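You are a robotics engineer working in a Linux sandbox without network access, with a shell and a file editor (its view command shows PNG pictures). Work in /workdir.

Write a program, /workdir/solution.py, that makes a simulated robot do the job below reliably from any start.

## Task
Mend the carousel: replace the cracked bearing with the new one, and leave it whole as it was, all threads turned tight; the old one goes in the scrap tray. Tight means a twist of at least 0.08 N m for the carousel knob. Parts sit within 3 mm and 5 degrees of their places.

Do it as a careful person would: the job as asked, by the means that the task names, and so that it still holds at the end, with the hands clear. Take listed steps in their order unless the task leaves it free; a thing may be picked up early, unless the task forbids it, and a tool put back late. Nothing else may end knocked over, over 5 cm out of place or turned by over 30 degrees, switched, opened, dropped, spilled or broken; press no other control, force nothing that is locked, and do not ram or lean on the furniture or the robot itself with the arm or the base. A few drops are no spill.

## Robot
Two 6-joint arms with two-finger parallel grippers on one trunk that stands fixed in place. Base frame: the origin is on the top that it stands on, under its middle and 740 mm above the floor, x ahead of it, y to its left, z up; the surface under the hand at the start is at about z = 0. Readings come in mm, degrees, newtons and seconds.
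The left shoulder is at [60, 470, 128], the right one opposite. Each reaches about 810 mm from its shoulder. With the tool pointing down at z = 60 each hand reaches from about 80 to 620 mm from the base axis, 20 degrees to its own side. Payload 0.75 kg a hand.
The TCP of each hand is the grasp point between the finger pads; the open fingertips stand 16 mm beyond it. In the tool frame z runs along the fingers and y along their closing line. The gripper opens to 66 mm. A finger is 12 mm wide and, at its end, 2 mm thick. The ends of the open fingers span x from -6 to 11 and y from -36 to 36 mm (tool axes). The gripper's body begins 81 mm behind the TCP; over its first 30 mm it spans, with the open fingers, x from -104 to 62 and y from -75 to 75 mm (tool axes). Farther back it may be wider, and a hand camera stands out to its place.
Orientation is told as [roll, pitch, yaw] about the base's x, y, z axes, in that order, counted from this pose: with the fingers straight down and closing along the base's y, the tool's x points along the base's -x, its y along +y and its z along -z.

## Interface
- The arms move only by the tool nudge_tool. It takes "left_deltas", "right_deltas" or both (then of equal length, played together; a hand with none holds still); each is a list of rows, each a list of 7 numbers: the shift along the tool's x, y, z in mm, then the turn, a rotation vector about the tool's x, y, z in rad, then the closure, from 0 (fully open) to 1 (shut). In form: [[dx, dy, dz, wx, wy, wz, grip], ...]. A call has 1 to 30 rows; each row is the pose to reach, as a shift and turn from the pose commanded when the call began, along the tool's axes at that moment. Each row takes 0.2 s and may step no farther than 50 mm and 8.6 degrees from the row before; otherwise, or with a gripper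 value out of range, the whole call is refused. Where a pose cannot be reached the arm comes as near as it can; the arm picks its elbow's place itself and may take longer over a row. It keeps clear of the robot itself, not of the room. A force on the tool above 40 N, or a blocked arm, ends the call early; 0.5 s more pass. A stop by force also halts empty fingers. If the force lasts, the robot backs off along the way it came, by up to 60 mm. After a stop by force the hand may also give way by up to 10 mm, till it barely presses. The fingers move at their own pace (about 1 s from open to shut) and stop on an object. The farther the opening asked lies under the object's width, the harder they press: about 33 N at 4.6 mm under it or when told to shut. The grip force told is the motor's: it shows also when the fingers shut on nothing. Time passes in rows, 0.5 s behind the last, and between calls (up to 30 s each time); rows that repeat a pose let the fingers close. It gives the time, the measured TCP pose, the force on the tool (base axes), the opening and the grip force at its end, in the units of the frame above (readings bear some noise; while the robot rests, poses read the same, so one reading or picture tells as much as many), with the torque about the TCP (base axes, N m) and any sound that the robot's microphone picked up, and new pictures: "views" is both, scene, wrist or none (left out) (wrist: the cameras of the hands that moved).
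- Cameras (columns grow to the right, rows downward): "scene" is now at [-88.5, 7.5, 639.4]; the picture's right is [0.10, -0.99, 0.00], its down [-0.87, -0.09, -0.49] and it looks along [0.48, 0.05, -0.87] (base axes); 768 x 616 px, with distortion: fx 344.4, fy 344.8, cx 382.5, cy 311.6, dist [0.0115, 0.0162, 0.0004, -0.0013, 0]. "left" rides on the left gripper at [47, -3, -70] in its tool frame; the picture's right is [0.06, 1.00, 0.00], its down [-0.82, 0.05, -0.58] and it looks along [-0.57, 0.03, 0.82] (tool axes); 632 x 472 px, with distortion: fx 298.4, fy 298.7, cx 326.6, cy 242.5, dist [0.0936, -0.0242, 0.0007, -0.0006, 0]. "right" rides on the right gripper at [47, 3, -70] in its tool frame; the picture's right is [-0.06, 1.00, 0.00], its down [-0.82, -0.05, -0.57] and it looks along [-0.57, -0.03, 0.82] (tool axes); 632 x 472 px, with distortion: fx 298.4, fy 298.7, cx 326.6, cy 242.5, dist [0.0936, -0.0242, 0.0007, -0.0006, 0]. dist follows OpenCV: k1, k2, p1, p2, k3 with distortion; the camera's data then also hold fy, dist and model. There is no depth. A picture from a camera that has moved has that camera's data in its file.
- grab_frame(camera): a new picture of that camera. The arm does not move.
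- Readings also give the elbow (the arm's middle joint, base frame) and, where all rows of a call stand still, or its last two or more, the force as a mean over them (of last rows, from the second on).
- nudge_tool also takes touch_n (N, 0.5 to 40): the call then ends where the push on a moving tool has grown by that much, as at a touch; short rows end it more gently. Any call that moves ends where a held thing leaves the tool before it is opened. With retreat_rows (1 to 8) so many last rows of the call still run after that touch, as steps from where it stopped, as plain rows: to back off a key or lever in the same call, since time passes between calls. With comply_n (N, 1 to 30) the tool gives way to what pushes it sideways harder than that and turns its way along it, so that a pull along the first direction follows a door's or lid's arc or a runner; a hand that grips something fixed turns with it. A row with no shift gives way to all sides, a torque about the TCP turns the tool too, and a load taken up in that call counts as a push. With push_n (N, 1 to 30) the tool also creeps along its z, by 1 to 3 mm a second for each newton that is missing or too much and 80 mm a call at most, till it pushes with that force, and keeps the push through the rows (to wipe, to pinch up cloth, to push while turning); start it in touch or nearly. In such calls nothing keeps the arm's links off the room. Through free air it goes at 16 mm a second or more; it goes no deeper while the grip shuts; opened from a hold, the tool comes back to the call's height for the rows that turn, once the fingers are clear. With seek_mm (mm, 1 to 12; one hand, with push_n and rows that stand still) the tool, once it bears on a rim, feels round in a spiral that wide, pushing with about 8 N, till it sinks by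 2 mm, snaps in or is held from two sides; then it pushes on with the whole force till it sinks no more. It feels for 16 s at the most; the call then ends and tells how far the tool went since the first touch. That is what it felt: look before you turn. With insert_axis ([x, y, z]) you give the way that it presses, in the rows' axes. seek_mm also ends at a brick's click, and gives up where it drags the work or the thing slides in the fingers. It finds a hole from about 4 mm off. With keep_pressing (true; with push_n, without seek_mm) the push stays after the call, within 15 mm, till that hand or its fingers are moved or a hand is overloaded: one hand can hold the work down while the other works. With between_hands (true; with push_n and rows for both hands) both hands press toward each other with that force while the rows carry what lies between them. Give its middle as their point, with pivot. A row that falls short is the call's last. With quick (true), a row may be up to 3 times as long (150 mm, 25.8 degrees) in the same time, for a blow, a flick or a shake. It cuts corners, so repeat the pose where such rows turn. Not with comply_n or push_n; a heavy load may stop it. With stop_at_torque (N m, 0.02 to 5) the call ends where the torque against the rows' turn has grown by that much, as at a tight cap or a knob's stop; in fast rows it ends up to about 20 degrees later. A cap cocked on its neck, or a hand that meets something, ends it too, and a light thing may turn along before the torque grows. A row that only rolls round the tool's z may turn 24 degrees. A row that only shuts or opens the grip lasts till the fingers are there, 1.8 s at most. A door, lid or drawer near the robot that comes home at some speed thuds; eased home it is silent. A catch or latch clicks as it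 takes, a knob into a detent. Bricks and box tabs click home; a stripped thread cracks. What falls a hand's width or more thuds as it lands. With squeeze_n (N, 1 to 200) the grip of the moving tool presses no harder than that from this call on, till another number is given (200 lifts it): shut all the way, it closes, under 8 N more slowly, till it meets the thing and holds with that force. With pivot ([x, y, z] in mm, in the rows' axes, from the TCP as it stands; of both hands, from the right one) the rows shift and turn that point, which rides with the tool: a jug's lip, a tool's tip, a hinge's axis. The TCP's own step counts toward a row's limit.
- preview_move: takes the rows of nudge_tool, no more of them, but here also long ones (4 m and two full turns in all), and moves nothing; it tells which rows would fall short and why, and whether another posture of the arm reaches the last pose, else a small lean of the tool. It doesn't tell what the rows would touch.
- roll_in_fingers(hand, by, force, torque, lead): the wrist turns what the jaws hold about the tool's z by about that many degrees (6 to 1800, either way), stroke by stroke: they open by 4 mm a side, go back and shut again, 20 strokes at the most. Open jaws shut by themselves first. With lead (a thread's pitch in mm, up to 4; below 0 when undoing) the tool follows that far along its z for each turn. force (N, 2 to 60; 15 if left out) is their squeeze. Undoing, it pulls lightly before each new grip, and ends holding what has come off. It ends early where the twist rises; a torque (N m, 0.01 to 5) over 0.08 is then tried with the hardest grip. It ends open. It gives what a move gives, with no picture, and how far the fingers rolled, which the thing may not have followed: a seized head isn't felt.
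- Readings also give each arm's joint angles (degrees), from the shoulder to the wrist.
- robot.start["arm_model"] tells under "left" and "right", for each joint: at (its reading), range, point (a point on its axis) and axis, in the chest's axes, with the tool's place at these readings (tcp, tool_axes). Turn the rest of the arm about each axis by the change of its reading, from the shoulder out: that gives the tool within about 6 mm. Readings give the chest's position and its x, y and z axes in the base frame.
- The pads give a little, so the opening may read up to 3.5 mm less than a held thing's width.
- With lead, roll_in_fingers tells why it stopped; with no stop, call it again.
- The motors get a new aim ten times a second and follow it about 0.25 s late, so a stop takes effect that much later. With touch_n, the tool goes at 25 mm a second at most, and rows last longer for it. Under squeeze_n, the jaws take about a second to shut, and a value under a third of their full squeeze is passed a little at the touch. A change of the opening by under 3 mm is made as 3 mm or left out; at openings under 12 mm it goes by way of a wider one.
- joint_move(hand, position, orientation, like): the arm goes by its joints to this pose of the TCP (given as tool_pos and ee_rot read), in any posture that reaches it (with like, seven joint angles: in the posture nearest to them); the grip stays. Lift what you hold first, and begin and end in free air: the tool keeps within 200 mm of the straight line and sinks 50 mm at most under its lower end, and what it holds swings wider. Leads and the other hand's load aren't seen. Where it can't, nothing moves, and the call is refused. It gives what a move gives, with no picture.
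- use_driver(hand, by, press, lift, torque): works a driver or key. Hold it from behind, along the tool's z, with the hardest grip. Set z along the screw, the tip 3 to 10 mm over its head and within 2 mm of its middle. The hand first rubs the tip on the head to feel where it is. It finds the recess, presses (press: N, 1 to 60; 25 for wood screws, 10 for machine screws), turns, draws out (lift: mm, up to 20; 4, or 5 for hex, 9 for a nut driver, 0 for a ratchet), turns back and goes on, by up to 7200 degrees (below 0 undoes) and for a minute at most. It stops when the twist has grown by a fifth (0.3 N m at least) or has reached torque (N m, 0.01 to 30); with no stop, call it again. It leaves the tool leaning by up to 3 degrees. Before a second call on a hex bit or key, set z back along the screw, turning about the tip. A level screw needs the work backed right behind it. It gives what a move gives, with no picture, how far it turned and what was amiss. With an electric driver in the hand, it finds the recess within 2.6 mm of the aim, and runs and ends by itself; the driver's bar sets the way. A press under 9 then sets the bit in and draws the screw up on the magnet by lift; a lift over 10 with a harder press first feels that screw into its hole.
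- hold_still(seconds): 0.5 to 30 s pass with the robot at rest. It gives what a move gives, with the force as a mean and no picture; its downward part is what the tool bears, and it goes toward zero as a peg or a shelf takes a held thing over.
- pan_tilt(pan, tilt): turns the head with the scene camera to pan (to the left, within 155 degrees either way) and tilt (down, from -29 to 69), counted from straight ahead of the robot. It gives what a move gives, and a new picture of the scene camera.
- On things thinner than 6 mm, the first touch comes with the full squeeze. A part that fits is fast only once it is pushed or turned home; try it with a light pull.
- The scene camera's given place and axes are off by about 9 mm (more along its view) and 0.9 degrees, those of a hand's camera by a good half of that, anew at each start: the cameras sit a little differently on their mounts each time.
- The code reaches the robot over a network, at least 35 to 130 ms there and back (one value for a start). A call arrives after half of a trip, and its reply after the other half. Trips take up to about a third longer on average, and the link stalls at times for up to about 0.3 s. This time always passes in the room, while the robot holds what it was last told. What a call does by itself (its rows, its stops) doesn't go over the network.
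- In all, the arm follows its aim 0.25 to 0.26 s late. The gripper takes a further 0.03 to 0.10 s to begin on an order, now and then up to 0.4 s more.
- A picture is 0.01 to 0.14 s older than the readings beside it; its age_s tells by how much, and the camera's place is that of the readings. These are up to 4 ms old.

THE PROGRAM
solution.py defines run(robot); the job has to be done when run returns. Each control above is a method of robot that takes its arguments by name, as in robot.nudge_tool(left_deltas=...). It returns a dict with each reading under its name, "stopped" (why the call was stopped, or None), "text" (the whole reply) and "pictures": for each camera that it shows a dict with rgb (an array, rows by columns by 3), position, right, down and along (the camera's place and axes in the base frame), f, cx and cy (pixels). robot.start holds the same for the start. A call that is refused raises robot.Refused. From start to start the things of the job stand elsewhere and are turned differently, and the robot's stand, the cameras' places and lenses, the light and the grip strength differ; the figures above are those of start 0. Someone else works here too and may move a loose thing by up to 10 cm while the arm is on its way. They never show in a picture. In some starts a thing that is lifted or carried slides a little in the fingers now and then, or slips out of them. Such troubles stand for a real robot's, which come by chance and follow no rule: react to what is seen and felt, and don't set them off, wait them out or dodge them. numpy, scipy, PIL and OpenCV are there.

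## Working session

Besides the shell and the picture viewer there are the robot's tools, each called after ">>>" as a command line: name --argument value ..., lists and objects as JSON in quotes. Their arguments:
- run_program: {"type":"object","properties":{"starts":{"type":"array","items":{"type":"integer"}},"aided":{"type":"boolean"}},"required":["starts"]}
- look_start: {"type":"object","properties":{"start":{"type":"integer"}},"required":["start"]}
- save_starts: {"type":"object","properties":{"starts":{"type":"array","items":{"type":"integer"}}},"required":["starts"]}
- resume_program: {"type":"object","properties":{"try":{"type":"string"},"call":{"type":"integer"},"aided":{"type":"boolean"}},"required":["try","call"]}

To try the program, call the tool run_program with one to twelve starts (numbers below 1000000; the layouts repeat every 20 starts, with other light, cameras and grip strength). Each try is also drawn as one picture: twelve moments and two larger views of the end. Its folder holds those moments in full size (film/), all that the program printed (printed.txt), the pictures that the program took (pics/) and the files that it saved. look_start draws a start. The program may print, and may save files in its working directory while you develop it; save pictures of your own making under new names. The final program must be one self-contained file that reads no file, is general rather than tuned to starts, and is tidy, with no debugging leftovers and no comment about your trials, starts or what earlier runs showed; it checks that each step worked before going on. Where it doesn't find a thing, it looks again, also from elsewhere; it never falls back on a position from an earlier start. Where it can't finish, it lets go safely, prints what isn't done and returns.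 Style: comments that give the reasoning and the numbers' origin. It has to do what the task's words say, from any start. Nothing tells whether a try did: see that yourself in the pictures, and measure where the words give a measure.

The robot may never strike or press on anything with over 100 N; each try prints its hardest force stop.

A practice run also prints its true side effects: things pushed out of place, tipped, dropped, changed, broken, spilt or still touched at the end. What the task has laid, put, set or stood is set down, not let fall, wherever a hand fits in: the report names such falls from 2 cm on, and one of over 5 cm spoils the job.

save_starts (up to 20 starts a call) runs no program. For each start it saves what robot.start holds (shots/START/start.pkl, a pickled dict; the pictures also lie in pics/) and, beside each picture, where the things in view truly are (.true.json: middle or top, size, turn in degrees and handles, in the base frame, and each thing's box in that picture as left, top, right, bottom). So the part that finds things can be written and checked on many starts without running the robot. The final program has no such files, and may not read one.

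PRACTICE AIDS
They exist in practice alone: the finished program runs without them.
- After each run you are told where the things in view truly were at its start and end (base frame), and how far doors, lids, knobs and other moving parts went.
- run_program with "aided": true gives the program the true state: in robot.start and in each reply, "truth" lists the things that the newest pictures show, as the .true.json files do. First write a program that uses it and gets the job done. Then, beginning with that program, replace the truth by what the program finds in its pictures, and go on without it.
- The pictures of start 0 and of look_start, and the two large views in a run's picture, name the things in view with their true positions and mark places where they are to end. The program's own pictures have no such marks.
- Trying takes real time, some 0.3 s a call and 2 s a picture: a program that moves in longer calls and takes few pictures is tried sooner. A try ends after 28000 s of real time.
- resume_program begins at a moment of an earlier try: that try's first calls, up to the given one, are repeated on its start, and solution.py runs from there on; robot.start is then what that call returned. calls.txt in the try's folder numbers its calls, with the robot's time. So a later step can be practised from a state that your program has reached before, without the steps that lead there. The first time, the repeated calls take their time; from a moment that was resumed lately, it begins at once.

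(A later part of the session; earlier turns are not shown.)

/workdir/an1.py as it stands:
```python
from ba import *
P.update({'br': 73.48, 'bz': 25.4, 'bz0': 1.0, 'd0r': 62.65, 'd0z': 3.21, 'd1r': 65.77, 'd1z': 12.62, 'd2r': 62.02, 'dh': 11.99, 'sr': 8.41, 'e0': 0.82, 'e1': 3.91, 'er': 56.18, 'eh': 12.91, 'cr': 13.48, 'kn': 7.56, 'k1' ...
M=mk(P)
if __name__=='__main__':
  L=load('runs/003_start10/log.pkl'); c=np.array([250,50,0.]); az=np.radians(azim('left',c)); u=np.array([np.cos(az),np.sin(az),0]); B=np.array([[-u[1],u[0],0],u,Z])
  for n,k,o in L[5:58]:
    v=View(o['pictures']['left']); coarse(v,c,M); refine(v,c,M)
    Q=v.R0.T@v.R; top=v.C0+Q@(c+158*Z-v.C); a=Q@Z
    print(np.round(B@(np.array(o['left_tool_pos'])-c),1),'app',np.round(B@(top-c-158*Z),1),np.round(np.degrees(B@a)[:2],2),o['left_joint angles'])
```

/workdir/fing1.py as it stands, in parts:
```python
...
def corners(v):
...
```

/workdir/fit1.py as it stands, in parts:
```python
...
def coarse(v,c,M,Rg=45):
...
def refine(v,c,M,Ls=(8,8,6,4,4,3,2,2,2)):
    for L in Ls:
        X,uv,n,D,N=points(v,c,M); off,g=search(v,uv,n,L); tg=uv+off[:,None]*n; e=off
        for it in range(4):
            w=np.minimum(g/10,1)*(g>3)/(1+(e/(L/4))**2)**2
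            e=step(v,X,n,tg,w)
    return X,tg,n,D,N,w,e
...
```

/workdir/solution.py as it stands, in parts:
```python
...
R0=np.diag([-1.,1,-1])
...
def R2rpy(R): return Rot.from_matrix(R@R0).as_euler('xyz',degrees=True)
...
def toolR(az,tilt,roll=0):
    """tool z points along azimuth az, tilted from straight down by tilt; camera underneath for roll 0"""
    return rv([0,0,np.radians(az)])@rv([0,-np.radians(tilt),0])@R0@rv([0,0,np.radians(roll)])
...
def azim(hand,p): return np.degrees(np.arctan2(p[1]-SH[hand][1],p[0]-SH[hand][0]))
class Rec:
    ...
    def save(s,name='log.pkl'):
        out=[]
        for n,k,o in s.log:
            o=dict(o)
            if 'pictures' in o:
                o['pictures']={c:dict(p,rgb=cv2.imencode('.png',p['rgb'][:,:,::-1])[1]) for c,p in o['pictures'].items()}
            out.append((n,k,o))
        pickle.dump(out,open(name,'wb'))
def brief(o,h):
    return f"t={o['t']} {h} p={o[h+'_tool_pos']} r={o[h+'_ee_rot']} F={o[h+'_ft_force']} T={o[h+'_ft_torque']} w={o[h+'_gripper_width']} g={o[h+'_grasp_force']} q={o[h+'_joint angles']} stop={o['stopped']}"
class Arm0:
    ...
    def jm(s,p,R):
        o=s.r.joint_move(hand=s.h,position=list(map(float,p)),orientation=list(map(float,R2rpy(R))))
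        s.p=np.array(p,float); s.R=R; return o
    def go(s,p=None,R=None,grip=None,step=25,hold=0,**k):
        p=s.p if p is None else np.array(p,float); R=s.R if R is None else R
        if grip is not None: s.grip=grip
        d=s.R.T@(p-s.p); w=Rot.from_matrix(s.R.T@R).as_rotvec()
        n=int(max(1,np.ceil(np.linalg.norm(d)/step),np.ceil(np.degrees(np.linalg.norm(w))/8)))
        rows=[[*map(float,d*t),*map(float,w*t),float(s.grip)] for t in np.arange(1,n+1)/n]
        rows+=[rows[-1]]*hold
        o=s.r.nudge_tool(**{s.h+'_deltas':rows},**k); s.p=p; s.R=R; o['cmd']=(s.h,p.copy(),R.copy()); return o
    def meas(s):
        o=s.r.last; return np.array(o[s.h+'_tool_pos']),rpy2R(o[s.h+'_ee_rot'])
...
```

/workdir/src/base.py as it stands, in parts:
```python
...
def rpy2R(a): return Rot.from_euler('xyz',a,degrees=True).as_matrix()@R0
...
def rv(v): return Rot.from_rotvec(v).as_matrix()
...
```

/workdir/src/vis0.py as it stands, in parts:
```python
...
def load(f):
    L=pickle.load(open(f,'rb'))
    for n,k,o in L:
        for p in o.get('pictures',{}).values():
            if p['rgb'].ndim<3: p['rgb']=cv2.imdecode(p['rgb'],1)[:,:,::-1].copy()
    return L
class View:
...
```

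```bash
cd /workdir; cat > src/kin.py <<'EOF'
from base import *
class Kin:
    def __init__(s,start,h):
        m=start['arm_model'][h]; J=[0,1,3,4,5,6]
        ax=np.array(start['chest axes']); o=np.array([0,0,128.])
        s.q0=np.radians(np.array(m['at'])[J]); s.P=np.array(m['point'])[J]+o; s.A=np.array(m['axis'])[J]; s.A/=np.linalg.norm(s.A,axis=1)[:,None]
        s.p=np.array(m['tcp'])+o; u,_,vt=np.linalg.svd(np.array(m['tool_axes']).T); s.R=u@vt
    def fk(s,q):
        R=np.eye(3); t=np.zeros(3); A=[];P=[]
        for a,p,d in zip(s.A,s.P,q-s.q0):
            A.append(R@a);P.append(R@p+t); Q=rv(a*d); t=t+R@(p-Q@p); R=R@Q
        p=R@s.p+t; A=np.array(A);P=np.array(P)
        return p,R@s.R,np.vstack([np.cross(A,p-P).T,A.T]),P
    def ik(s,p,R,q):
        q=q.copy(); W=np.array([1,1,1,200,200,200.])
        for i in range(30):
            p1,R1,J,_=s.fk(q); e=np.r_[p-p1,Rot.from_matrix(R@R1.T).as_rotvec()]*W; J=J*W[:,None]
            d=np.linalg.solve(J.T@J+25*np.eye(6),J.T@e); q+=d*min(1,0.3/max(abs(d).max(),1e-9))
            if abs(d).max()<1e-5: break
        return q
def qof(o,h): return np.radians(np.array(o[h+'_joint angles'])[[0,1,3,4,5,6]])
EOF
cat > an2.py <<'EOF'
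import sys; sys.path.insert(0,'src')
from kin import *
np.set_printoptions(precision=2,suppress=True,linewidth=200)
L=pickle.load(open('runs/003_start10/log.pkl','rb')); K=Kin(L[0][2],'left'); qp=None
for n,k,o in L[5:58]:
    q=qof(o,'left'); p=np.array(o['left_tool_pos']); qm=K.ik(p,rpy2R(o['left_ee_rot']),q); qc=K.ik(o['cmd'][1],o['cmd'][2],q)
    print(np.round(K.fk(q)[0]-p,1),'dq',np.degrees(qm-(qm if qp is None else qp)),'err',np.degrees(qc-qm)); qp=qm
EOF
python3 an2.py
```

```text
[-0.3 -0.2  0.1] dq [0. 0. 0. 0. 0. 0.] err [ 0.1  -0.66  0.06  0.   -0.39  0.04]
[ 0.   0.4 -0.5] dq [-0.03  3.64 -0.01 -0.   -3.12 -0.03] err [ 0.14 -0.33 -1.13  0.   -0.04  0.08]
[-0.3 -0.  -0.3] dq [  0.05 -16.88  26.42  -0.03 -29.34   0.16] err [ 0.08 -1.58  0.08  0.03 -0.2  -0.08]
[ 0.4  0.  -0.1] dq [  0.04 -10.98  18.18  -0.18 -17.1    0.15] err [ 0.05 -1.27 -0.06  0.2  -0.47 -0.23]
[0.6 0.1 0.2] dq [  0.03  -4.6   12.25   0.42 -12.66  -0.46] err [ 0.02 -1.1   0.01 -0.22 -0.71  0.23]
[ 0.1 -0.1  0.2] dq [  0.05  -6.2   11.9   -0.69 -11.     0.64] err [-0.04 -0.95 -0.01  0.46 -0.55 -0.42]
[ 0.1 -0.   0.3] dq [ -0.02  -0.36   9.1   -0.52 -14.24   0.53] err [-0.02 -0.33 -0.11  0.97 -0.57 -0.93]
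[0.1 0.  0.1] dq [ 0.12 -3.23 -2.8  -0.14  7.19 -9.12] err [-0.14 -0.86 -0.92  1.08 -0.39 -1.78]
[-0.1  0.4 -0.3] dq [ 0.04 -0.1  -0.06  0.74  0.17 18.17] err [-0.19 -0.76 -0.85  0.41 -0.56 -0.03]
[0.2 0.2 0.2] dq [-0.07  0.05 -0.08 -0.3  -0.14 -9.45] err [-0.11 -0.81 -0.78  0.67 -0.41 -0.55]
[-0.3  0.1  0.1] dq [ -0.11   8.4  -18.54   0.79  19.64  -0.6 ] err [ 0.   -0.29 -0.92 -0.11 -0.29  0.04]
[0.  0.1 0.2] dq [-0.06  0.08 -0.06  0.24 -0.02 -0.41] err [-0.24 -0.37 -0.86 -0.06 -0.27 -0.03]
[-0.3 -0.   0. ] dq [-0.22 -0.   -0.04  0.2   0.04 -0.34] err [-0.33 -0.37 -0.82  0.03 -0.31 -0.18]
[ 0.4 -0.4  0.8] dq [-0.29 -0.02  0.04  0.43 -0.01 -0.58] err [-0.35 -0.34 -0.87 -0.1  -0.29 -0.08]
[0.1 0.  0.2] dq [-0.5   0.02 -0.1   0.45  0.09 -0.77] err [-0.16 -0.36 -0.77 -0.26 -0.38  0.2 ]
[-0.1  0.   0.1] dq [-0.02  0.01 -0.03 -0.13  0.02 -0.08] err [ 0.17 -0.37 -0.74 -0.42 -0.4   0.77]
[-0.1 -0.4  0.7] dq [ 0.15  0.   -0.02 -0.32  0.01  0.55] err [ 0.33 -0.38 -0.71 -0.4  -0.42  0.71]
[0.4 0.  0.5] dq [ 0.38 -0.03  0.02 -0.59 -0.11  0.86] err [ 0.26 -0.35 -0.73 -0.1  -0.31  0.33]
[-0.2 -0.2  0. ] dq [ 0.17  0.03  0.01 -0.07 -0.04  0.11] err [ 0.4  -0.38 -0.75 -0.33 -0.27  0.71]
[ 0.  -0.1 -0.2] dq [ 0.23 -0.01 -0.03 -0.21  0.04  0.36] err [ 0.48 -0.37 -0.71 -0.41 -0.31  0.84]
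[ 0.   0.2 -0.2] dq [ 0.5   0.06 -0.06 -0.54  0.    0.93] err [ 0.29 -0.43 -0.66 -0.16 -0.31  0.4 ]
[ 0.1 -0.2  0.4] dq [ 0.09  0.01 -0.03  0.08  0.02  0.02] err [ 0.51 -0.44 -0.63 -0.53 -0.33  0.87]
[-0.3 -0.2  0.4] dq [ 0.47  0.03 -0.03 -0.5   0.    0.71] err [ 0.34 -0.46 -0.61 -0.32 -0.33  0.65]
[-0.1 -0.   0.3] dq [-0.03  0.   -0.02  0.52  0.01 -0.43] err [-0.25 -0.47 -0.58 -0.26 -0.35  0.11]
[0.3 0.  0.3] dq [-0.69 -0.02  0.02  0.45  0.   -0.93] err [-0.18 -0.45 -0.6  -0.13 -0.35  0.06]
[ 0.  -0.1 -0.2] dq [-0.03  0.13  0.01  0.03 -0.05 -0.05] err [-0.15 -0.3  -0.89 -0.15 -0.32  0.11]
[-0.2  0.   0.4] dq [-0.04  0.32 -0.25  0.03  0.03 -0.06] err [-0.12 -0.33 -0.91 -0.19 -0.35  0.17]
[-0.3 -0.3 -0.2] dq [-0.04  0.38 -0.25  0.04 -0.03 -0.06] err [-0.08 -0.43 -0.94 -0.22 -0.33  0.23]
[-0.1 -0.3  0. ] dq [ 0.04  0.14 -0.24 -0.03  0.1   0.06] err [-0.11 -0.28 -0.98 -0.19 -0.44  0.17]
[ 0.3  0.  -0.2] dq [-0.04 -0.04  0.04  0.03 -0.1  -0.06] err [-0.08 -0.53 -0.74 -0.22 -0.33  0.23]
[ 0.2  0.1 -0.4] dq [-0.01  0.01 -0.05  0.01  0.04 -0.02] err [-0.07 -0.82 -0.41 -0.23 -0.37  0.24]
[ 0.2  0.  -0.4] dq [-0.01 -0.02  0.02  0.01  0.   -0.01] err [-0.06 -1.09 -0.15 -0.24 -0.36  0.26]
[ 0.2 -0.   0.4] dq [ 0.   -0.12  0.04 -0.   -0.02  0.  ] err [-0.06 -1.25  0.08 -0.24 -0.34  0.25]
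[ 0.  -0.5  0.2] dq [-0.01 -0.27  0.22 -0.15  0.04  0.11] err [-0.05 -1.26  0.13 -0.08 -0.37  0.14]
[ 0.2 -0.3  0.2] dq [ 0.05 -0.48  0.38 -0.05 -0.01  0.08] err [-0.1  -1.07  0.02 -0.03 -0.35  0.06]
[0.1 0.2 0.1] dq [ 0.02 -0.11  0.19 -0.02  0.02  0.03] err [-0.12 -1.24  0.1  -0.02 -0.36  0.03]
[ 0.2 -0.1  0.3] dq [-0.01 -0.35  0.19  0.01  0.05 -0.01] err [-0.11 -1.18  0.18 -0.02 -0.39  0.04]
[ 0.1  0.2 -0.3] dq [ 0.01 -0.02  0.04 -0.01 -0.02  0.02] err [-0.12 -0.6  -0.4  -0.01 -0.4   0.02]
[-0.1  0.1  0. ] dq [-0.05  0.31 -0.06  0.05 -0.05 -0.08] err [-0.07 -0.34 -0.89 -0.06 -0.37  0.1 ]
[-0.2  0.1 -0.1] dq [-0.01 -0.   -0.22  0.01  0.22 -0.02] err [-0.06 -0.42 -0.89 -0.07 -0.29  0.12]
[ 0.1 -0.3  0.6] dq [-0.02  0.03 -0.37  0.1   0.34 -0.18] err [-0.04 -0.54 -0.73 -0.18 -0.33  0.3 ]
[-0.1 -0.   0.2] dq [-0.   -0.   -0.03  0.    0.24 -0.01] err [-0.04 -0.62 -0.91 -0.18 -0.26  0.31]
[-0.3  0.   0.3] dq [-0.03  0.03 -0.31  0.03  0.28 -0.05] err [-0.01 -0.74 -0.82 -0.2  -0.24  0.36]
[-0.4  0.2 -0. ] dq [-0.   -0.02 -0.    0.   -0.08 -0.  ] err [-0.   -0.64 -0.6  -0.21 -0.46  0.36]
[-0.1 -0.3  0.5] dq [ 0.04 -0.03 -0.01 -0.12 -0.25  0.21] err [-0.05 -0.52 -0.37 -0.08 -0.51  0.15]
[-0.3  0.1  0.2] dq [-0.08  0.07 -0.03  0.23 -0.24 -0.25] err [ 0.03 -0.5  -0.12 -0.32 -0.58  0.39]
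[-0.3 -0.1  0.5] dq [-0.01 -0.03  0.11  0.02 -0.38 -0.03] err [ 0.05 -0.38 -0.02 -0.33 -0.5   0.42]
[-0.  -0.1  0.4] dq [ 0.06 -0.01  0.19 -0.05 -0.18  0.09] err [-0.01 -0.28  0.01 -0.28 -0.63  0.33]
[0.5 0.  0.1] dq [-0.04  0.16  0.07  0.04 -0.32 -0.07] err [ 0.03 -0.34  0.15 -0.32 -0.61  0.4 ]
[ 0.5 -0.  -0. ] dq [ 0.07 -0.01  0.3  -0.23 -0.28  0.23] err [-0.03 -0.24  0.06 -0.1  -0.63  0.17]
[ 0.2  0.2 -0.5] dq [-0.03  0.19  0.05  0.03 -0.25 -0.05] err [-0.   -0.33  0.22 -0.13 -0.69  0.22]
[ 0.1  0.2 -0.1] dq [-0.01  0.03  0.05  0.01  0.22 -0.02] err [ 0.01 -0.55 -0.25 -0.14 -0.29  0.24]
[ 0.3  0.4 -0.3] dq [ 0.05  0.   -0.05 -0.05  0.65  0.08] err [-0.04 -0.74 -0.63 -0.09 -0.34  0.15]
```

```bash
cd /workdir; cat > exp/lib.py <<'EOF'
import sys; sys.path[:0]=['/workdir','/workdir/src']
from an1 import *
from kin import *
from fing1 import corners
np.set_printoptions(precision=2,suppress=True,linewidth=200)
def camoff(s,h):
    v=View(s['pictures'][h]); Rt=rpy2R(s[h+'_ee_rot']); pt=np.array(s[h+'_tool_pos'])
    Rc=v.R@Rt; Cc=Rt.T@(v.C-pt); (a1,b1,l1),(a2,b2,l2)=corners(v); r=[]
    for p,q in ((a1,a2),(b1,b2)):
        d1,d2=Rc.T@p,Rc.T@q
        t=np.linalg.lstsq(np.c_[-d1,d2],[0,66,0],rcond=None)[0]; r.append(Cc+(t[0]*d1+t[1]*d2)/2)
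    return np.array([5.7,0,16.5])-np.mean(r,0)
class Arm1(Arm0):
    def setup(s,start,off=None):
        s.K=Kin(start,s.h); s.off=camoff(start,s.h) if off is None else np.array(off); print('cam off',s.h,s.off)
    def view(s):
        pic=s.r.grab_frame(camera=s.h)['pictures'][s.h]; v=View(pic); v.C=v.C+s.meas()[1]@s.off; v.C0=v.C.copy(); return v
    def app(s,c,names,z=158):
        v=s.view(); m={k:M[k] for k in names}; coarse(v,c,m); refine(v,c,m)
        Q=v.R0.T@v.R; top=v.C0+Q@(c+z*Z-v.C); a=Q@Z; print('app',top-c-z*Z,np.degrees(a[:2])); return top-z*a,a
    def settle(s,p,R,n=4,tol=1.0,**k):
        for i in range(n):
            pm,Rm=s.meas()
            if i and np.linalg.norm(p-pm)<tol and np.degrees(Rot.from_matrix(R@Rm.T).magnitude())<0.6: break
            o=s.go(s.p+(p-pm),R@Rm.T@s.R,hold=1,**k)
        pm,Rm=s.meas(); print('settle',i,p-pm,np.degrees(Rot.from_matrix(R@Rm.T).as_rotvec())); return o
def lean(a):
    w=np.cross(Z,a); return rv(w*np.arcsin(np.linalg.norm(w))/max(np.linalg.norm(w),1e-9))
EOF
cat > exp/e3.py <<'EOF'
def run(robot):
    r=Rec(robot)
    T={t['name']:t for t in robot.start['truth']}
    c=np.array(T['marble carousel base']['centre']); c[2]=0
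    A={h:Arm1(r,h) for h in ('left','right')}
    try:
        for h in A: A[h].setup(robot.start)
        a=A['left']; b=A['right']
        az=azim('right',c); u=np.array([np.cos(np.radians(az)),np.sin(np.radians(az)),0])
        b.jm(c-170*u+270*Z,toolR(az,40)); b.go(c-110*u+170*Z,toolR(az,50))
        az=azim('left',c); a.jm(c+250*Z,toolR(az,0))
        a.settle(c+225*Z,toolR(az,0))
        for hh in (215,200,169):
            p,ax=a.app(c,list(M)); a.settle(p+hh*ax,lean(ax)@toolR(az,0))
        p,ax=a.app(c,list(M)); r.grab_frame(camera='right')
        for i in range(4):
            o=r.roll_in_fingers(hand='left',by=-720,lead=-1.25,force=20); print(o['text'].split('right_tool')[0], o['text'].split('head pan')[1], o['stopped'])
            r.grab_frame(camera='right'); r.grab_frame(camera='left')
            if o['left_gripper_width']<29: break
    finally:
        r.save()
EOF
cat exp/lib.py exp/e3.py > solution.py
```

```text
(no output)
```

>>> run_program --starts '[10]' --aided true

```text
start 10: the program ran to its end; ended at 308 s after 32 calls; force stops 0; side effects: none; picture: runs/004_start10/film.png
truly, at the start (base frame, mm): new bearing middle [167.0, -172.0, 8.0], turned 136.0 degrees; ring dish middle [250.0, 50.0, 63.0], turned -90.0 degrees; earring disc middle [250.0, 50.0, 124.0], turned -90.0 degrees; walnut collar middle [250.0, 50.0, 142.0], turned -90.0 degrees; carousel knob middle [250.0, 50.0, 162.0], turned -90.0 degrees; scrap top [262.0, -114.0, 4.0], turned -99.0 degrees; marble carousel base middle [250.0, 50.0, 79.0], turned -90.0 degrees; leaflet middle [471.0, 104.0, 133.0], turned -96.0 degrees; scrap tray middle [262.0, -114.0, 15.0], turned -99.0 degrees
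truly, at the end (base frame, mm): new bearing middle [167.0, -172.0, 8.0], turned 136.0 degrees; ring dish middle [250.0, 50.0, 63.0], turned -90.0 degrees; spacer sleeve middle [250.0, 50.0, 95.0], turned -90.0 degrees; earring disc middle [250.0, 50.0, 124.0], turned -90.0 degrees; walnut collar middle [250.0, 50.0, 142.0], turned -90.0 degrees; carousel knob middle [250.0, 50.0, 165.0], turned -56.0 degrees; marble carousel base middle [250.0, 50.0, 79.0], turned -90.0 degrees; scrap tray middle [262.0, -114.0, 15.0], turned -99.0 degrees; leaflet middle [471.0, 104.0, 133.0], turned -96.0 degrees
cam off left [-4.01  1.57  4.55]
cam off right [-0.97 -1.19 -1.45]
settle 3 [ 1.4 -0.6  0.5] [-0.31 -0.03  0.34]
app [ 5.14  2.76 -1.79] [-2.93 -1.11]
settle 2 [ 0.33 -0.05  0.03] [0.02 0.2  0.04]
app [ 4.87  1.96 -1.86] [-3.15 -0.73]
settle 3 [ 0.56 -1.18  0.47] [-0.05 -0.21 -0.07]
app [ 3.93  1.9  -1.9 ] [-3.14 -0.77]
settle 2 [-0.28 -0.45  0.09] [ 0.41  0.32 -0.08]
app [ 2.29  1.7  -1.84] [-2.93 -0.76]
t: 84.8
left_tool_pos: [253.4, 49.7, 176.1]
left_ee_rot: [-2.7, -0.6, 83.1]
left_ft_force: [1.4, -2.5, 0.7]
left_mean force: [1.07, -2.2, 1.07]
left_ft_torque: [0.06, 0.01, 0.0]
left_gripper_width: 65.9
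left_grasp_force: 0.1
left_joint angles: [66.4, 20.2, 0.0, 72.3, -2.6, 86.6, 149.6]
left_elbow: [123.7, 323.9, 388.9]
 , tilt: [10.5, 62.2]
fingers rolled: -217.0
strokes: 4 None
t: 151.7
left_tool_pos: [252.9, 48.0, 177.7]
left_ee_rot: [-1.8, 0.8, 107.3]
left_ft_force: [0.2, 0.1, 0.8]
left_mean force: [0.82, -1.61, 0.91]
left_ft_torque: [0.05, 0.05, 0.0]
left_gripper_width: 65.9
left_grasp_force: 0.0
left_joint angles: [66.2, 20.4, 0.0, 71.6, -1.7, 86.9, 173.5]
left_elbow: [125.1, 323.1, 388.0]
 , tilt: [10.5, 62.2]
fingers rolled: -116.0
strokes: 3 None
t: 228.7
left_tool_pos: [253.5, 47.7, 183.4]
left_ee_rot: [-1.3, 1.0, 109.4]
left_ft_force: [0.3, -2.4, 1.3]
left_mean force: [1.02, -1.87, 1.19]
left_ft_torque: [0.03, 0.07, -0.02]
left_gripper_width: 65.9
left_grasp_force: 0.1
left_joint angles: [65.9, 20.4, 0.0, 70.6, -1.2, 87.8, 175.3]
left_elbow: [125.8, 323.0, 388.0]
 , tilt: [10.5, 62.2]
fingers rolled: -341.0
strokes: 4 None
t: 307.5
left_tool_pos: [253.3, 49.0, 178.2]
left_ee_rot: [-1.6, 0.6, 89.1]
left_ft_force: [0.3, -2.1, 0.4]
left_mean force: [0.79, -1.8, 0.83]
left_ft_torque: [0.03, 0.06, -0.03]
left_gripper_width: 65.9
left_grasp_force: 0.1
left_joint angles: [65.9, 20.1, 0.0, 72.1, -1.2, 86.6, 154.9]
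left_elbow: [125.0, 324.9, 388.9]
 , tilt: [10.5, 62.2]
fingers rolled: -441.0
strokes: 4 None
```

```bash
cd /workdir; P=runs/004_start10/pics; ls $P/*.png | tr '\n' ' '; cat > crop.py <<'EOF'
import sys,cv2,numpy as np
# crop.py out cols scale x0 y0 x1 y1 files...   (wrist pictures are turned upright)
out,cols,sc=sys.argv[1],int(sys.argv[2]),float(sys.argv[3]); x0,y0,x1,y1=map(int,sys.argv[4:8])
ims=[]
for f in sys.argv[8:]:
    im=cv2.imread(f)[y0:y1,x0:x1]
    if 'scene' not in f: im=im[::-1,::-1]
    im=cv2.resize(im,None,fx=sc,fy=sc,interpolation=cv2.INTER_AREA if sc<1 else cv2.INTER_CUBIC)
    cv2.putText(im,f.split('/')[-1][:-4],(3,14),0,0.5,(0,255,255),1); ims.append(im)
while len(ims)%cols: ims.append(ims[0]*0)
cv2.imwrite(out,np.vstack([np.hstack(ims[i:i+cols]) for i in range(0,len(ims),cols)]))
EOF
python3 crop.py v/a.png 5 1.5 220 100 440 360 $(ls $P/*right.png | tail -5) $(ls $P/*left.png | tail -5); python3 -c "
import pickle
L=pickle.load(open('runs/004_start10/log.pkl','rb'))
for n,k,o in L[-15:]:
    print(n,[(t['centre'],t['yaw'],t['tilt']) for t in o['truth'] if 'knob' in t['name']])
"
```

```text
runs/004_start10/pics/000_left.png runs/004_start10/pics/000_right.png runs/004_start10/pics/000_scene.png runs/004_start10/pics/009_left.png runs/004_start10/pics/013_left.png runs/004_start10/pics/019_left.png runs/004_start10/pics/022_left.png runs/004_start10/pics/023_right.png runs/004_start10/pics/026_right.png runs/004_start10/pics/027_left.png runs/004_start10/pics/030_right.png runs/004_start10/pics/031_left.png runs/004_start10/pics/034_right.png runs/004_start10/pics/035_left.png runs/004_start10/pics/038_right.png runs/004_start10/pics/039_left.png nudge_tool [([250.0, 50.0, 162.0], -90.0, 0)]
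grab_frame [([250.0, 50.0, 162.0], -90.0, 0)]
grab_frame [([250.0, 50.0, 162.0], -90.0, 0)]
roll_in_fingers [([250.0, 50.0, 163.0], 126.0, 0)]
grab_frame [([250.0, 50.0, 163.0], 126.0, 0)]
grab_frame [([250.0, 50.0, 163.0], 126.0, 0)]
roll_in_fingers [([250.0, 50.0, 163.0], -120.0, 0)]
grab_frame [([250.0, 50.0, 163.0], -120.0, 0)]
grab_frame [([250.0, 50.0, 163.0], -120.0, 0)]
roll_in_fingers [([250.0, 50.0, 164.0], -137.0, 0)]
grab_frame [([250.0, 50.0, 164.0], -137.0, 0)]
grab_frame [([250.0, 50.0, 164.0], -137.0, 0)]
roll_in_fingers [([250.0, 50.0, 165.0], -56.0, 0)]
grab_frame [([250.0, 50.0, 165.0], -56.0, 0)]
grab_frame [([250.0, 50.0, 165.0], -56.0, 0)]
```

View /workdir/v/a.png

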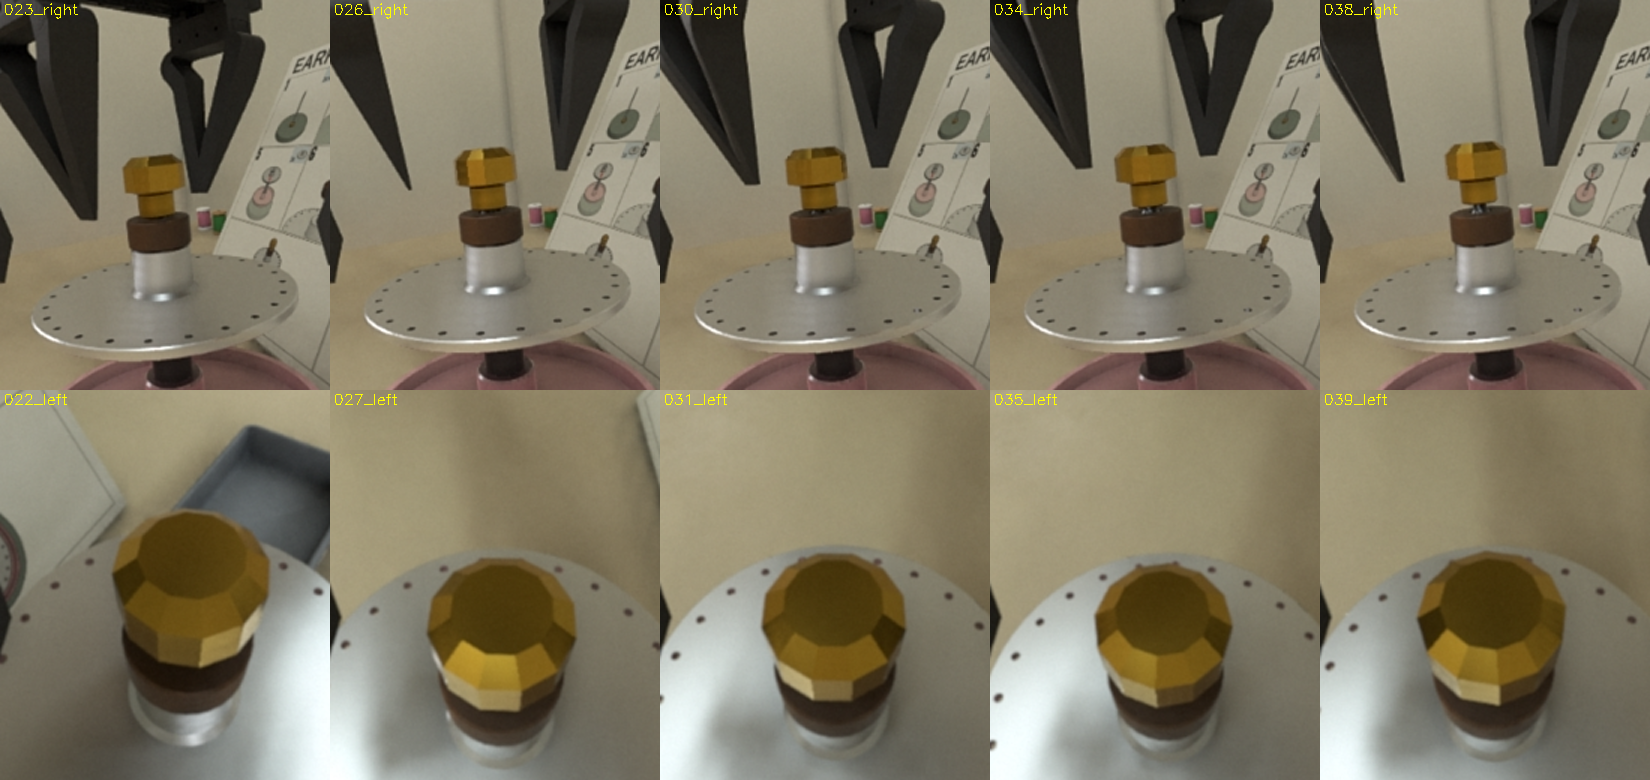

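```bash
cd /workdir; cat >> exp/lib.py <<'EOF'
def tr(o,nm): return [(t['centre'],t['yaw'],t['tilt']) for t in o.get('truth',[]) if nm in t['name']]
def rollz(a,deg,dz=0,per=22,hold=0,**k):
    n=int(np.ceil(abs(deg)/per)); rows=[[0,0,float(dz*t),0,0,float(np.radians(deg)*t),float(a.grip)] for t in np.arange(1,n+1)/n]; rows+=[rows[-1]]*hold
    o=a.r.nudge_tool(**{a.h+'_deltas':rows},**k); a.p=a.p+a.R[:,2]*dz; a.R=a.R@rv([0,0,np.radians(deg)]); o['cmd']=(a.h,a.p.copy(),a.R.copy()); return o
def start_unscrew(robot,r):
    T={t['name']:t for t in robot.start['truth']}
    c=np.array(T['marble carousel base']['centre']); c[2]=0
    A={h:Arm1(r,h) for h in ('left','right')}
    for h in A: A[h].setup(robot.start)
    a=A['left']; b=A['right']
    az=azim('right',c); u=np.array([np.cos(np.radians(az)),np.sin(np.radians(az)),0])
    b.jm(c-170*u+270*Z,toolR(az,40)); b.go(c-110*u+170*Z,toolR(az,50))
    az=azim('left',c); a.jm(c+250*Z,toolR(az,0))
    a.settle(c+225*Z,toolR(az,0))
    for hh in (215,200,171):
        p,ax=a.app(c,list(M)); a.settle(p+hh*ax,lean(ax)@toolR(az,0))
    p,ax=a.app(c,list(M))
    return a,b,c
EOF
cat > exp/e4.py <<'EOF'
def run(robot):
    r=Rec(robot)
    try:
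        a,b,c=start_unscrew(robot,r)
        rollz(a,-150,hold=1); a.app(c,list(M)); rollz(a,150,hold=1); a.app(c,list(M))
        o=rollz(a,150,hold=1); print(brief(o,'left'));a.app(c,list(M))
        for i in range(14):
            o=a.go(grip=1,squeeze_n=25); print('shut',brief(o,'left')); z0=o['left_tool_pos'][2]
            o=rollz(a,-300,-0.83); print('roll',brief(o,'left'),tr(o,'knob'))
            o=a.go(a.p+10*Z,hold=1); print('pull',brief(o,'left'),tr(o,'knob'))
            if o['left_tool_pos'][2]-z0>7: break
            o=a.go(a.p-10*Z); o=a.go(grip=0.3); o=rollz(a,300)
        r.grab_frame(camera='right'); r.grab_frame(camera='left')
        o=a.go(a.p+20*Z,hold=1,views='wrist'); r.grab_frame(camera='right')
        print(a.p.tolist(),a.R.tolist(),b.p.tolist(),b.R.tolist())
    finally:
        r.save()
EOF
cat exp/lib.py exp/e4.py > solution.py
```

```text
(no output)
```

>>> run_program --starts '[10]' --aided true

```text
start 10: the program ran to its end; ended at 114 s after 72 calls; force stops 0; side effects: ec knob is still touched; picture: runs/005_start10/film.png
truly, at the start (base frame, mm): new bearing middle [167.0, -172.0, 8.0], turned 136.0 degrees; ring dish middle [250.0, 50.0, 63.0], turned -90.0 degrees; earring disc middle [250.0, 50.0, 124.0], turned -90.0 degrees; walnut collar middle [250.0, 50.0, 142.0], turned -90.0 degrees; carousel knob middle [250.0, 50.0, 162.0], turned -90.0 degrees; scrap top [262.0, -114.0, 4.0], turned -99.0 degrees; marble carousel base middle [250.0, 50.0, 79.0], turned -90.0 degrees; leaflet middle [471.0, 104.0, 133.0], turned -96.0 degrees; scrap tray middle [262.0, -114.0, 15.0], turned -99.0 degrees
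truly, at the end (base frame, mm): new bearing middle [167.0, -172.0, 8.0], turned 136.0 degrees; ring dish middle [244.0, 51.0, 63.0], turned -94.0 degrees; spacer sleeve middle [244.0, 51.0, 95.0], turned -94.0 degrees; earring disc middle [244.0, 51.0, 124.0], turned -94.0 degrees; walnut collar middle [244.0, 51.0, 142.0], turned -94.0 degrees; carousel knob middle [251.0, 55.0, 199.0], turned 104.0 degrees; scrap tray middle [262.0, -114.0, 15.0], turned -99.0 degrees; marble carousel base middle [243.0, 51.0, 79.0], turned -94.0 degrees; leaflet middle [471.0, 104.0, 133.0], turned -96.0 degrees
 50.0, 166.0], -57.0, 0)]
pull t=77.0 left p=[247.3, 50.3, 173.7] r=[-2.2, -1.7, 83.9] F=[-2.8, 2.6, -12.5] T=[-0.21, -0.12, -0.03] w=25.8 g=24.3 q=[67.1, 20.6, 0.0, 72.3, -2.8, 87.5, 151.1] stop=None [([245.0, 53.0, 167.0], -56.0, 1)]
shut t=84.2 left p=[248.1, 47.5, 171.3] r=[-2.0, 2.1, 144.3] F=[-1.6, -4.1, -0.4] T=[-0.05, 0.01, 0.03] w=25.8 g=24.6 q=[67.2, 20.4, 0.0, 73.0, -2.8, 85.8, -148.3] stop=None
roll t=87.6 left p=[245.7, 46.6, 171.9] r=[-2.7, -0.6, 83.0] F=[-0.6, -3.2, 0.3] T=[-0.03, -0.1, -0.04] w=25.8 g=23.5 q=[67.5, 20.3, 0.0, 73.0, -2.6, 85.8, 150.6] stop=None [([244.0, 51.0, 167.0], -123.0, 0)]
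pull t=88.7 left p=[246.9, 51.4, 174.1] r=[-2.1, -1.8, 83.7] F=[-2.1, 2.4, -11.8] T=[-0.16, -0.11, -0.05] w=25.8 g=24.4 q=[67.1, 20.4, 0.0, 72.4, -2.7, 87.7, 150.8] stop=None [([245.0, 56.0, 169.0], -123.0, 2)]
shut t=95.8 left p=[247.7, 48.2, 171.7] r=[-2.1, 1.8, 144.4] F=[-0.6, -3.4, 0.2] T=[0.07, -0.03, 0.08] w=25.6 g=23.6 q=[67.2, 20.4, 0.0, 72.9, -2.8, 86.2, -148.2] stop=None
roll t=99.2 left p=[246.5, 47.7, 172.4] r=[-2.5, -0.9, 83.0] F=[-1.2, -0.7, 0.1] T=[-0.11, -0.16, -0.07] w=25.6 g=23.9 q=[67.3, 20.3, 0.0, 72.8, -2.6, 86.3, 150.4] stop=None [([244.0, 51.0, 168.0], 167.0, 0)]
pull t=100.2 left p=[248.0, 51.7, 174.3] r=[-2.0, -1.9, 83.9] F=[-1.3, -0.4, -11.7] T=[0.03, 0.05, -0.04] w=25.6 g=23.8 q=[66.9, 20.6, 0.0, 72.1, -2.7, 87.9, 150.9] stop=None [([246.0, 55.0, 169.0], 168.0, 2)]
shut t=107.6 left p=[247.1, 48.3, 172.3] r=[-1.9, 1.8, 144.2] F=[-2.4, -4.9, -0.6] T=[0.23, -0.05, 0.04] w=25.8 g=24.2 q=[67.2, 20.2, 0.0, 73.0, -2.6, 86.2, -148.4] stop=None
roll t=111.1 left p=[246.0, 48.5, 172.7] r=[-2.3, -0.8, 83.3] F=[-2.8, -2.1, -0.1] T=[0.0, 0.07, -0.04] w=25.8 g=24.1 q=[67.3, 20.2, 0.0, 72.9, -2.4, 86.4, 150.7] stop=None [([244.0, 51.0, 168.0], 103.0, 1)]
pull t=112.1 left p=[252.5, 52.9, 181.0] r=[-2.7, -1.6, 84.5] F=[-0.8, 3.5, -2.7] T=[-0.09, -0.02, -0.04] w=25.8 g=24.1 q=[66.6, 20.3, 0.0, 71.4, -3.1, 88.5, 151.1] stop=None [([250.0, 56.0, 176.0], 104.0, 0)]
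[254.14718312032124, 51.16641421907803, 215.1177512968279] [[-0.08920966548716804, -0.9940755525723957, 0.06209211996339329], [-0.9960050400189867, 0.08878826774344749, -0.009518601152003528], [0.0039491569278261845, -0.06269321565367934, -0.998025032186346]] [212.2487751784107, -53.31914161698121, 170.0] [[-0.2206001778709867, -0.9392649237907383, 0.26290105450467016], [-0.6037478552258582, 0.34319295292353913, 0.7195186754864654], [-0.766044443118978, 0.0, -0.6427876096865393]]
```

```bash
cd /workdir; sed -e 's/T=\[[^]]*\]//; s/stop=None//; s/left //' runs/005_start10/printed.txt | sed -n '6,28p' | cut -c1-190;  P=runs/005_start10/pics; python3 crop.py v/a.png 4 2.2 220 60 440 360 $(ls $P/*right.png | tail -2) $(ls $P/*left.png | tail -2)
```

```text
app [ 4.91  2.37 -1.77] [-3.19 -0.77]
settle 1 [0.87 0.21 0.16] [-0.13  0.02  0.32]
app [ 3.87  1.9  -1.74] [-3.06 -0.74]
settle 3 [-0.92 -2.07 -0.96] [ 0.1   0.05 -0.37]
app [ 2.24  2.1  -1.31] [-3.17 -0.66]
app [ 3.39 -4.91 -1.67] [-2.61 -1.43]
app [ 2.28  1.84 -1.86] [-3.  -0.8]
t=24.7 p=[254.0, 53.2, 170.3] r=[-2.3, 2.1, 145.2] F=[-0.1, 0.0, -0.6]  w=65.9 g=0.0 q=[66.4, 19.9, 0.0, 73.9, -3.1, 85.6, -148.1] 
app [ 6.91 -3.67 -1.22] [-2.38 -1.41]
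shut t=27.1 p=[249.7, 50.4, 170.3] r=[-2.0, 2.1, 144.4] F=[-2.2, 2.4, -0.2]  w=25.6 g=24.5 q=[66.9, 20.0, 0.0, 73.8, -2.8, 85.4, -148.5] 
roll t=30.6 p=[248.4, 51.4, 171.3] r=[-2.5, -1.2, 83.5] F=[-3.8, 1.8, 5.9]  w=25.8 g=25.3 q=[67.0, 20.0, 0.0, 73.5, -2.8, 86.2, 150.6]  [([245.0, 50.0, 163.0], -150.0, 0)]
pull t=31.6 p=[247.8, 52.9, 171.4] r=[-2.2, -1.7, 83.9] F=[-4.0, 4.9, -11.4]  w=25.8 g=25.1 q=[67.0, 20.2, 0.0, 73.3, -2.8, 86.9, 151.0]  [([244.0, 51.0, 163.0], -150.0, 0)]
shut t=38.5 p=[248.5, 48.4, 171.0] r=[-1.7, 2.2, 144.4] F=[-2.3, -1.1, 0.2]  w=25.8 g=24.2 q=[67.0, 20.1, 0.0, 73.5, -2.6, 85.4, -148.4] 
roll t=41.9 p=[246.4, 47.2, 171.6] r=[-2.9, -0.4, 83.2] F=[-0.5, -3.4, 1.0]  w=25.8 g=23.6 q=[67.4, 20.0, 0.0, 73.5, -2.7, 85.4, 150.7]  [([244.0, 51.0, 164.0], 143.0, 0)]
pull t=43.0 p=[245.6, 50.9, 173.0] r=[-2.4, -1.4, 83.7] F=[-2.1, 0.9, -10.3]  w=25.8 g=23.9 q=[67.3, 20.0, 0.0, 73.2, -2.8, 86.8, 151.1]  [([243.0, 55.0, 165.0], 143.0, 1)]
shut t=49.8 p=[248.0, 47.7, 171.6] r=[-1.8, 2.4, 144.3] F=[-1.0, -4.6, 3.6]  w=25.8 g=23.7 q=[67.2, 20.1, 0.0, 73.4, -2.8, 85.4, -148.3] 
roll t=53.2 p=[245.1, 45.9, 172.2] r=[-3.0, -0.2, 82.8] F=[0.0, -5.0, 0.4]  w=25.8 g=23.8 q=[67.6, 20.0, 0.0, 73.4, -2.7, 85.3, 150.6]  [([243.0, 51.0, 165.0], 74.0, 0)]
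pull t=54.2 p=[245.8, 50.5, 174.2] r=[-2.5, -1.2, 83.6] F=[-2.8, 0.7, -9.4]  w=25.8 g=23.6 q=[67.3, 20.0, 0.0, 73.0, -2.8, 86.8, 151.0]  [([244.0, 55.0, 167.0], 74.0, 2)]
shut t=61.4 p=[247.5, 47.9, 172.6] r=[-1.8, 2.2, 144.2] F=[-2.3, -2.0, -0.4]  w=25.8 g=22.0 q=[67.2, 20.1, 0.0, 73.2, -2.7, 85.7, -148.4] 
roll t=64.8 p=[246.4, 47.7, 172.9] r=[-2.8, -0.5, 83.3] F=[-0.7, -3.7, 4.3]  w=25.8 g=21.6 q=[67.3, 20.0, 0.0, 73.2, -2.7, 85.8, 150.8]  [([244.0, 50.0, 165.0], 5.0, 0)]
pull t=65.8 p=[247.2, 50.6, 174.4] r=[-2.6, -1.2, 83.9] F=[-3.2, 1.8, -8.9]  w=25.8 g=22.2 q=[67.2, 20.1, 0.0, 72.8, -2.8, 86.9, 151.1]  [([245.0, 53.0, 167.0], 6.0, 1)]
shut t=72.6 p=[248.7, 48.3, 172.2] r=[-1.8, 2.2, 144.4] F=[0.0, -3.2, -0.2]  w=25.8 g=24.0 q=[67.1, 20.1, 0.0, 73.2, -2.7, 85.7, -148.4] 
roll t=76.0 p=[248.2, 48.0, 172.7] r=[-2.8, -0.6, 83.2] F=[-0.3, -3.9, 1.7]  w=25.8 g=24.7 q=[67.1, 20.2, 0.0, 73.1, -2.7, 85.9, 150.4]  [([246.0, 50.0, 166.0], -57.0, 0)]
```

View /workdir/v/a.png

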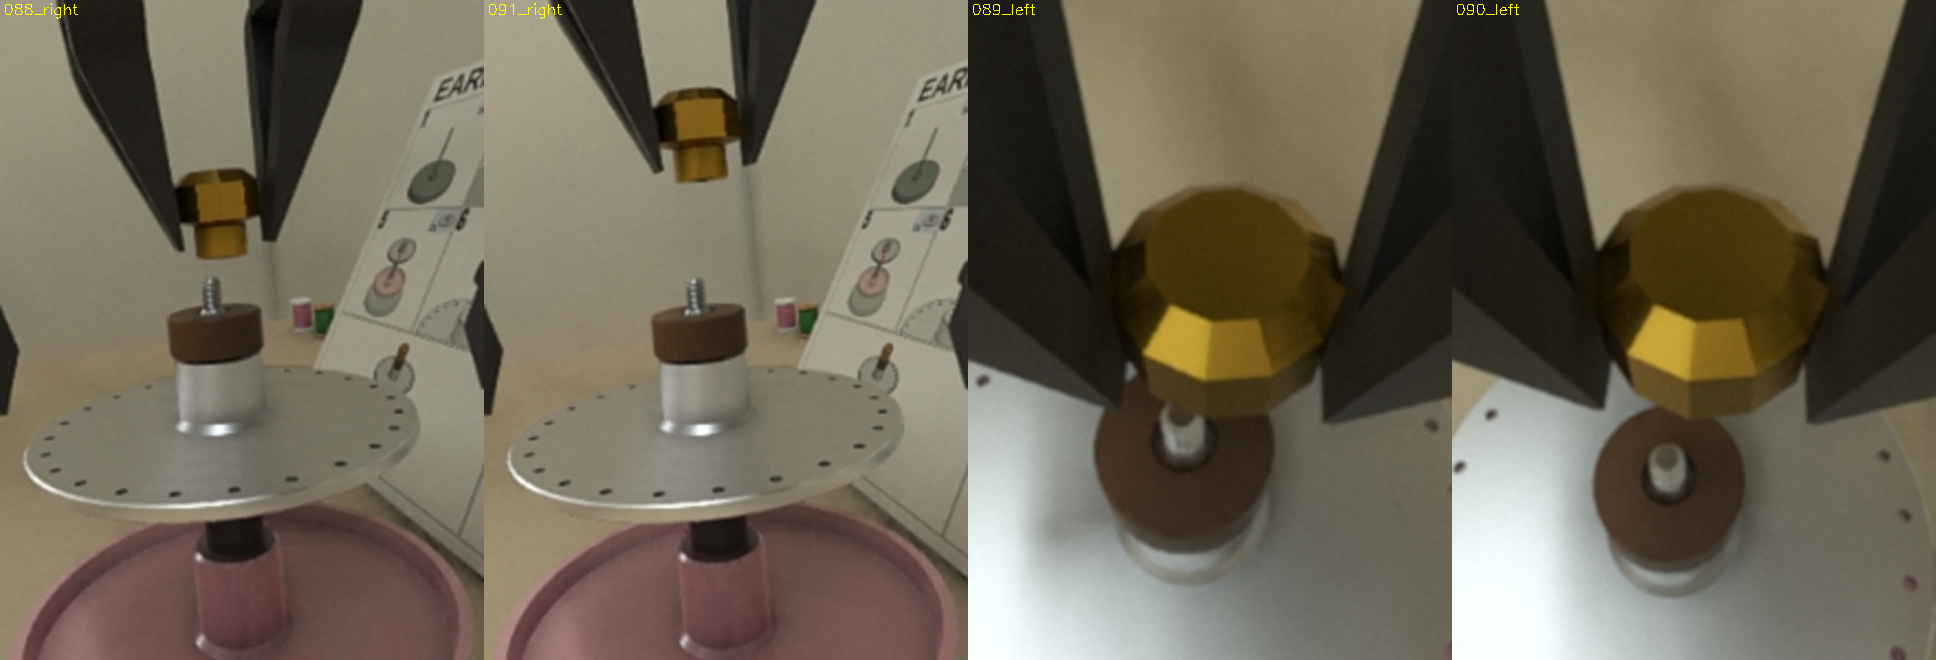

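```bash
cd /workdir; sed -i 's/np.array(\[5.7,0,16.5\])/np.array([2.5,0,16])/' exp/lib.py; cat >> exp/lib.py <<'EOF'
def hd(az): return np.array([np.cos(np.radians(az)),np.sin(np.radians(az)),0])
def inplane(h,p,R):
    z=R[:,2]; return rv([0,0,np.radians(azim(h,p))-np.arctan2(z[1],z[0])])@R
TIP=np.array([2.5,0,10])
EOF
cat > exp/e5.py <<'EOF'
def run(robot):
    r=Rec(robot); s0=pickle.load(open('/workdir/shots/10/start.pkl','rb'))
    try:
        a=Arm1(r,'left'); b=Arm1(r,'right'); a.setup(s0); b.setup(s0); a.grip=1
        c=np.array([244,51,0.])
        a.p=np.array([254.147,51.166,215.118]); a.R=rpy2R(R2rpy(np.array([[-0.08920966548716804, -0.9940755525723957, 0.06209211996339329], [-0.9960050400189867, 0.08878826774344749, -0.009518601152003528], [0.0039491569278261845, -0.06269321565367934, -0.998025032186346]])))
        rollz(a,150)
        def put(spot,h,Rt):
            R=inplane('left',spot,Rt) if abs(Rt[2,2])<0.97 else rv([0,0,np.radians(azim('left',spot)-azim('left',c))])@Rt
            t=np.array([*spot,0.]); a.go(t+a.p[2]*Z,R); a.go(t+(h+20)*Z,hold=1); a.settle(t+(h+8)*Z,R,n=2)
            for i in range(5):
                o=a.go(a.p-3*Z,hold=1); print('down',brief(o,'left'))
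            a.go(grip=0,views='wrist'); o=a.go(a.p+40*Z-R[:,2]*20,views='wrist'); print([ (t['name'],t['centre'],t['tilt']) for t in o['truth'] if np.hypot(*(np.array(t['centre'][:2])-spot))<50]); a.go(np.r_[a.p[:2],230])
        put([330,420],20,a.R)
        names=[n for n in M if n!='knob']
        for nm,zg,spot in (('collar',143,[330,350]),('disc',128,[330,240]),('spacer',100,[220,290]),('dish',69,[130,200])):
            az=azim('left',c); Rt=toolR(az,35)
            a.go(c+230*Z-40*hd(az),Rt); 
            p,ax=c,Z
            for back in (40,20,0):
                R=lean(ax)@Rt; a.settle(p+zg*ax-R@TIP-R[:,2]*back,R,n=3)
                p,ax=a.app(c,names,zg)
            o=a.go(grip=1,squeeze_n=20,views='wrist'); print('shut',brief(o,'left')); r.grab_frame(camera='right')
            up=158-M[nm][3]+20; p0=a.p.copy()
            for t in np.arange(1,5)/4:
                o=a.go(p0+ax*(up+8)*t,step=10); print('up',brief(o,'left'),tr(o,nm),tr(o,'base'))
            r.grab_frame(camera='right'); r.grab_frame(camera='left')
            a.go(np.r_[a.p[:2],max(a.p[2],230)])
            put(spot,zg-M[nm][3]+7,R); names.remove(nm)
        az=azim('left',c)
        for back,ht,tilt in ((20,200,20),(30,160,40),(30,120,50),(50,60,45),(20,50,35)):
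            a.go(c+ht*Z-back*hd(az),toolR(az,tilt),hold=1,views='wrist')
        r.grab_frame(camera='scene');r.grab_frame(camera='right')
        print(a.p.tolist(),R2rpy(a.R).tolist())
    finally:
        r.save()
EOF
cat exp/lib.py exp/e5.py > solution.py; tail -2 runs/005_start10/calls.txt
```

```text
71 113.4 s nudge_tool
72 113.6 s grab_frame
```

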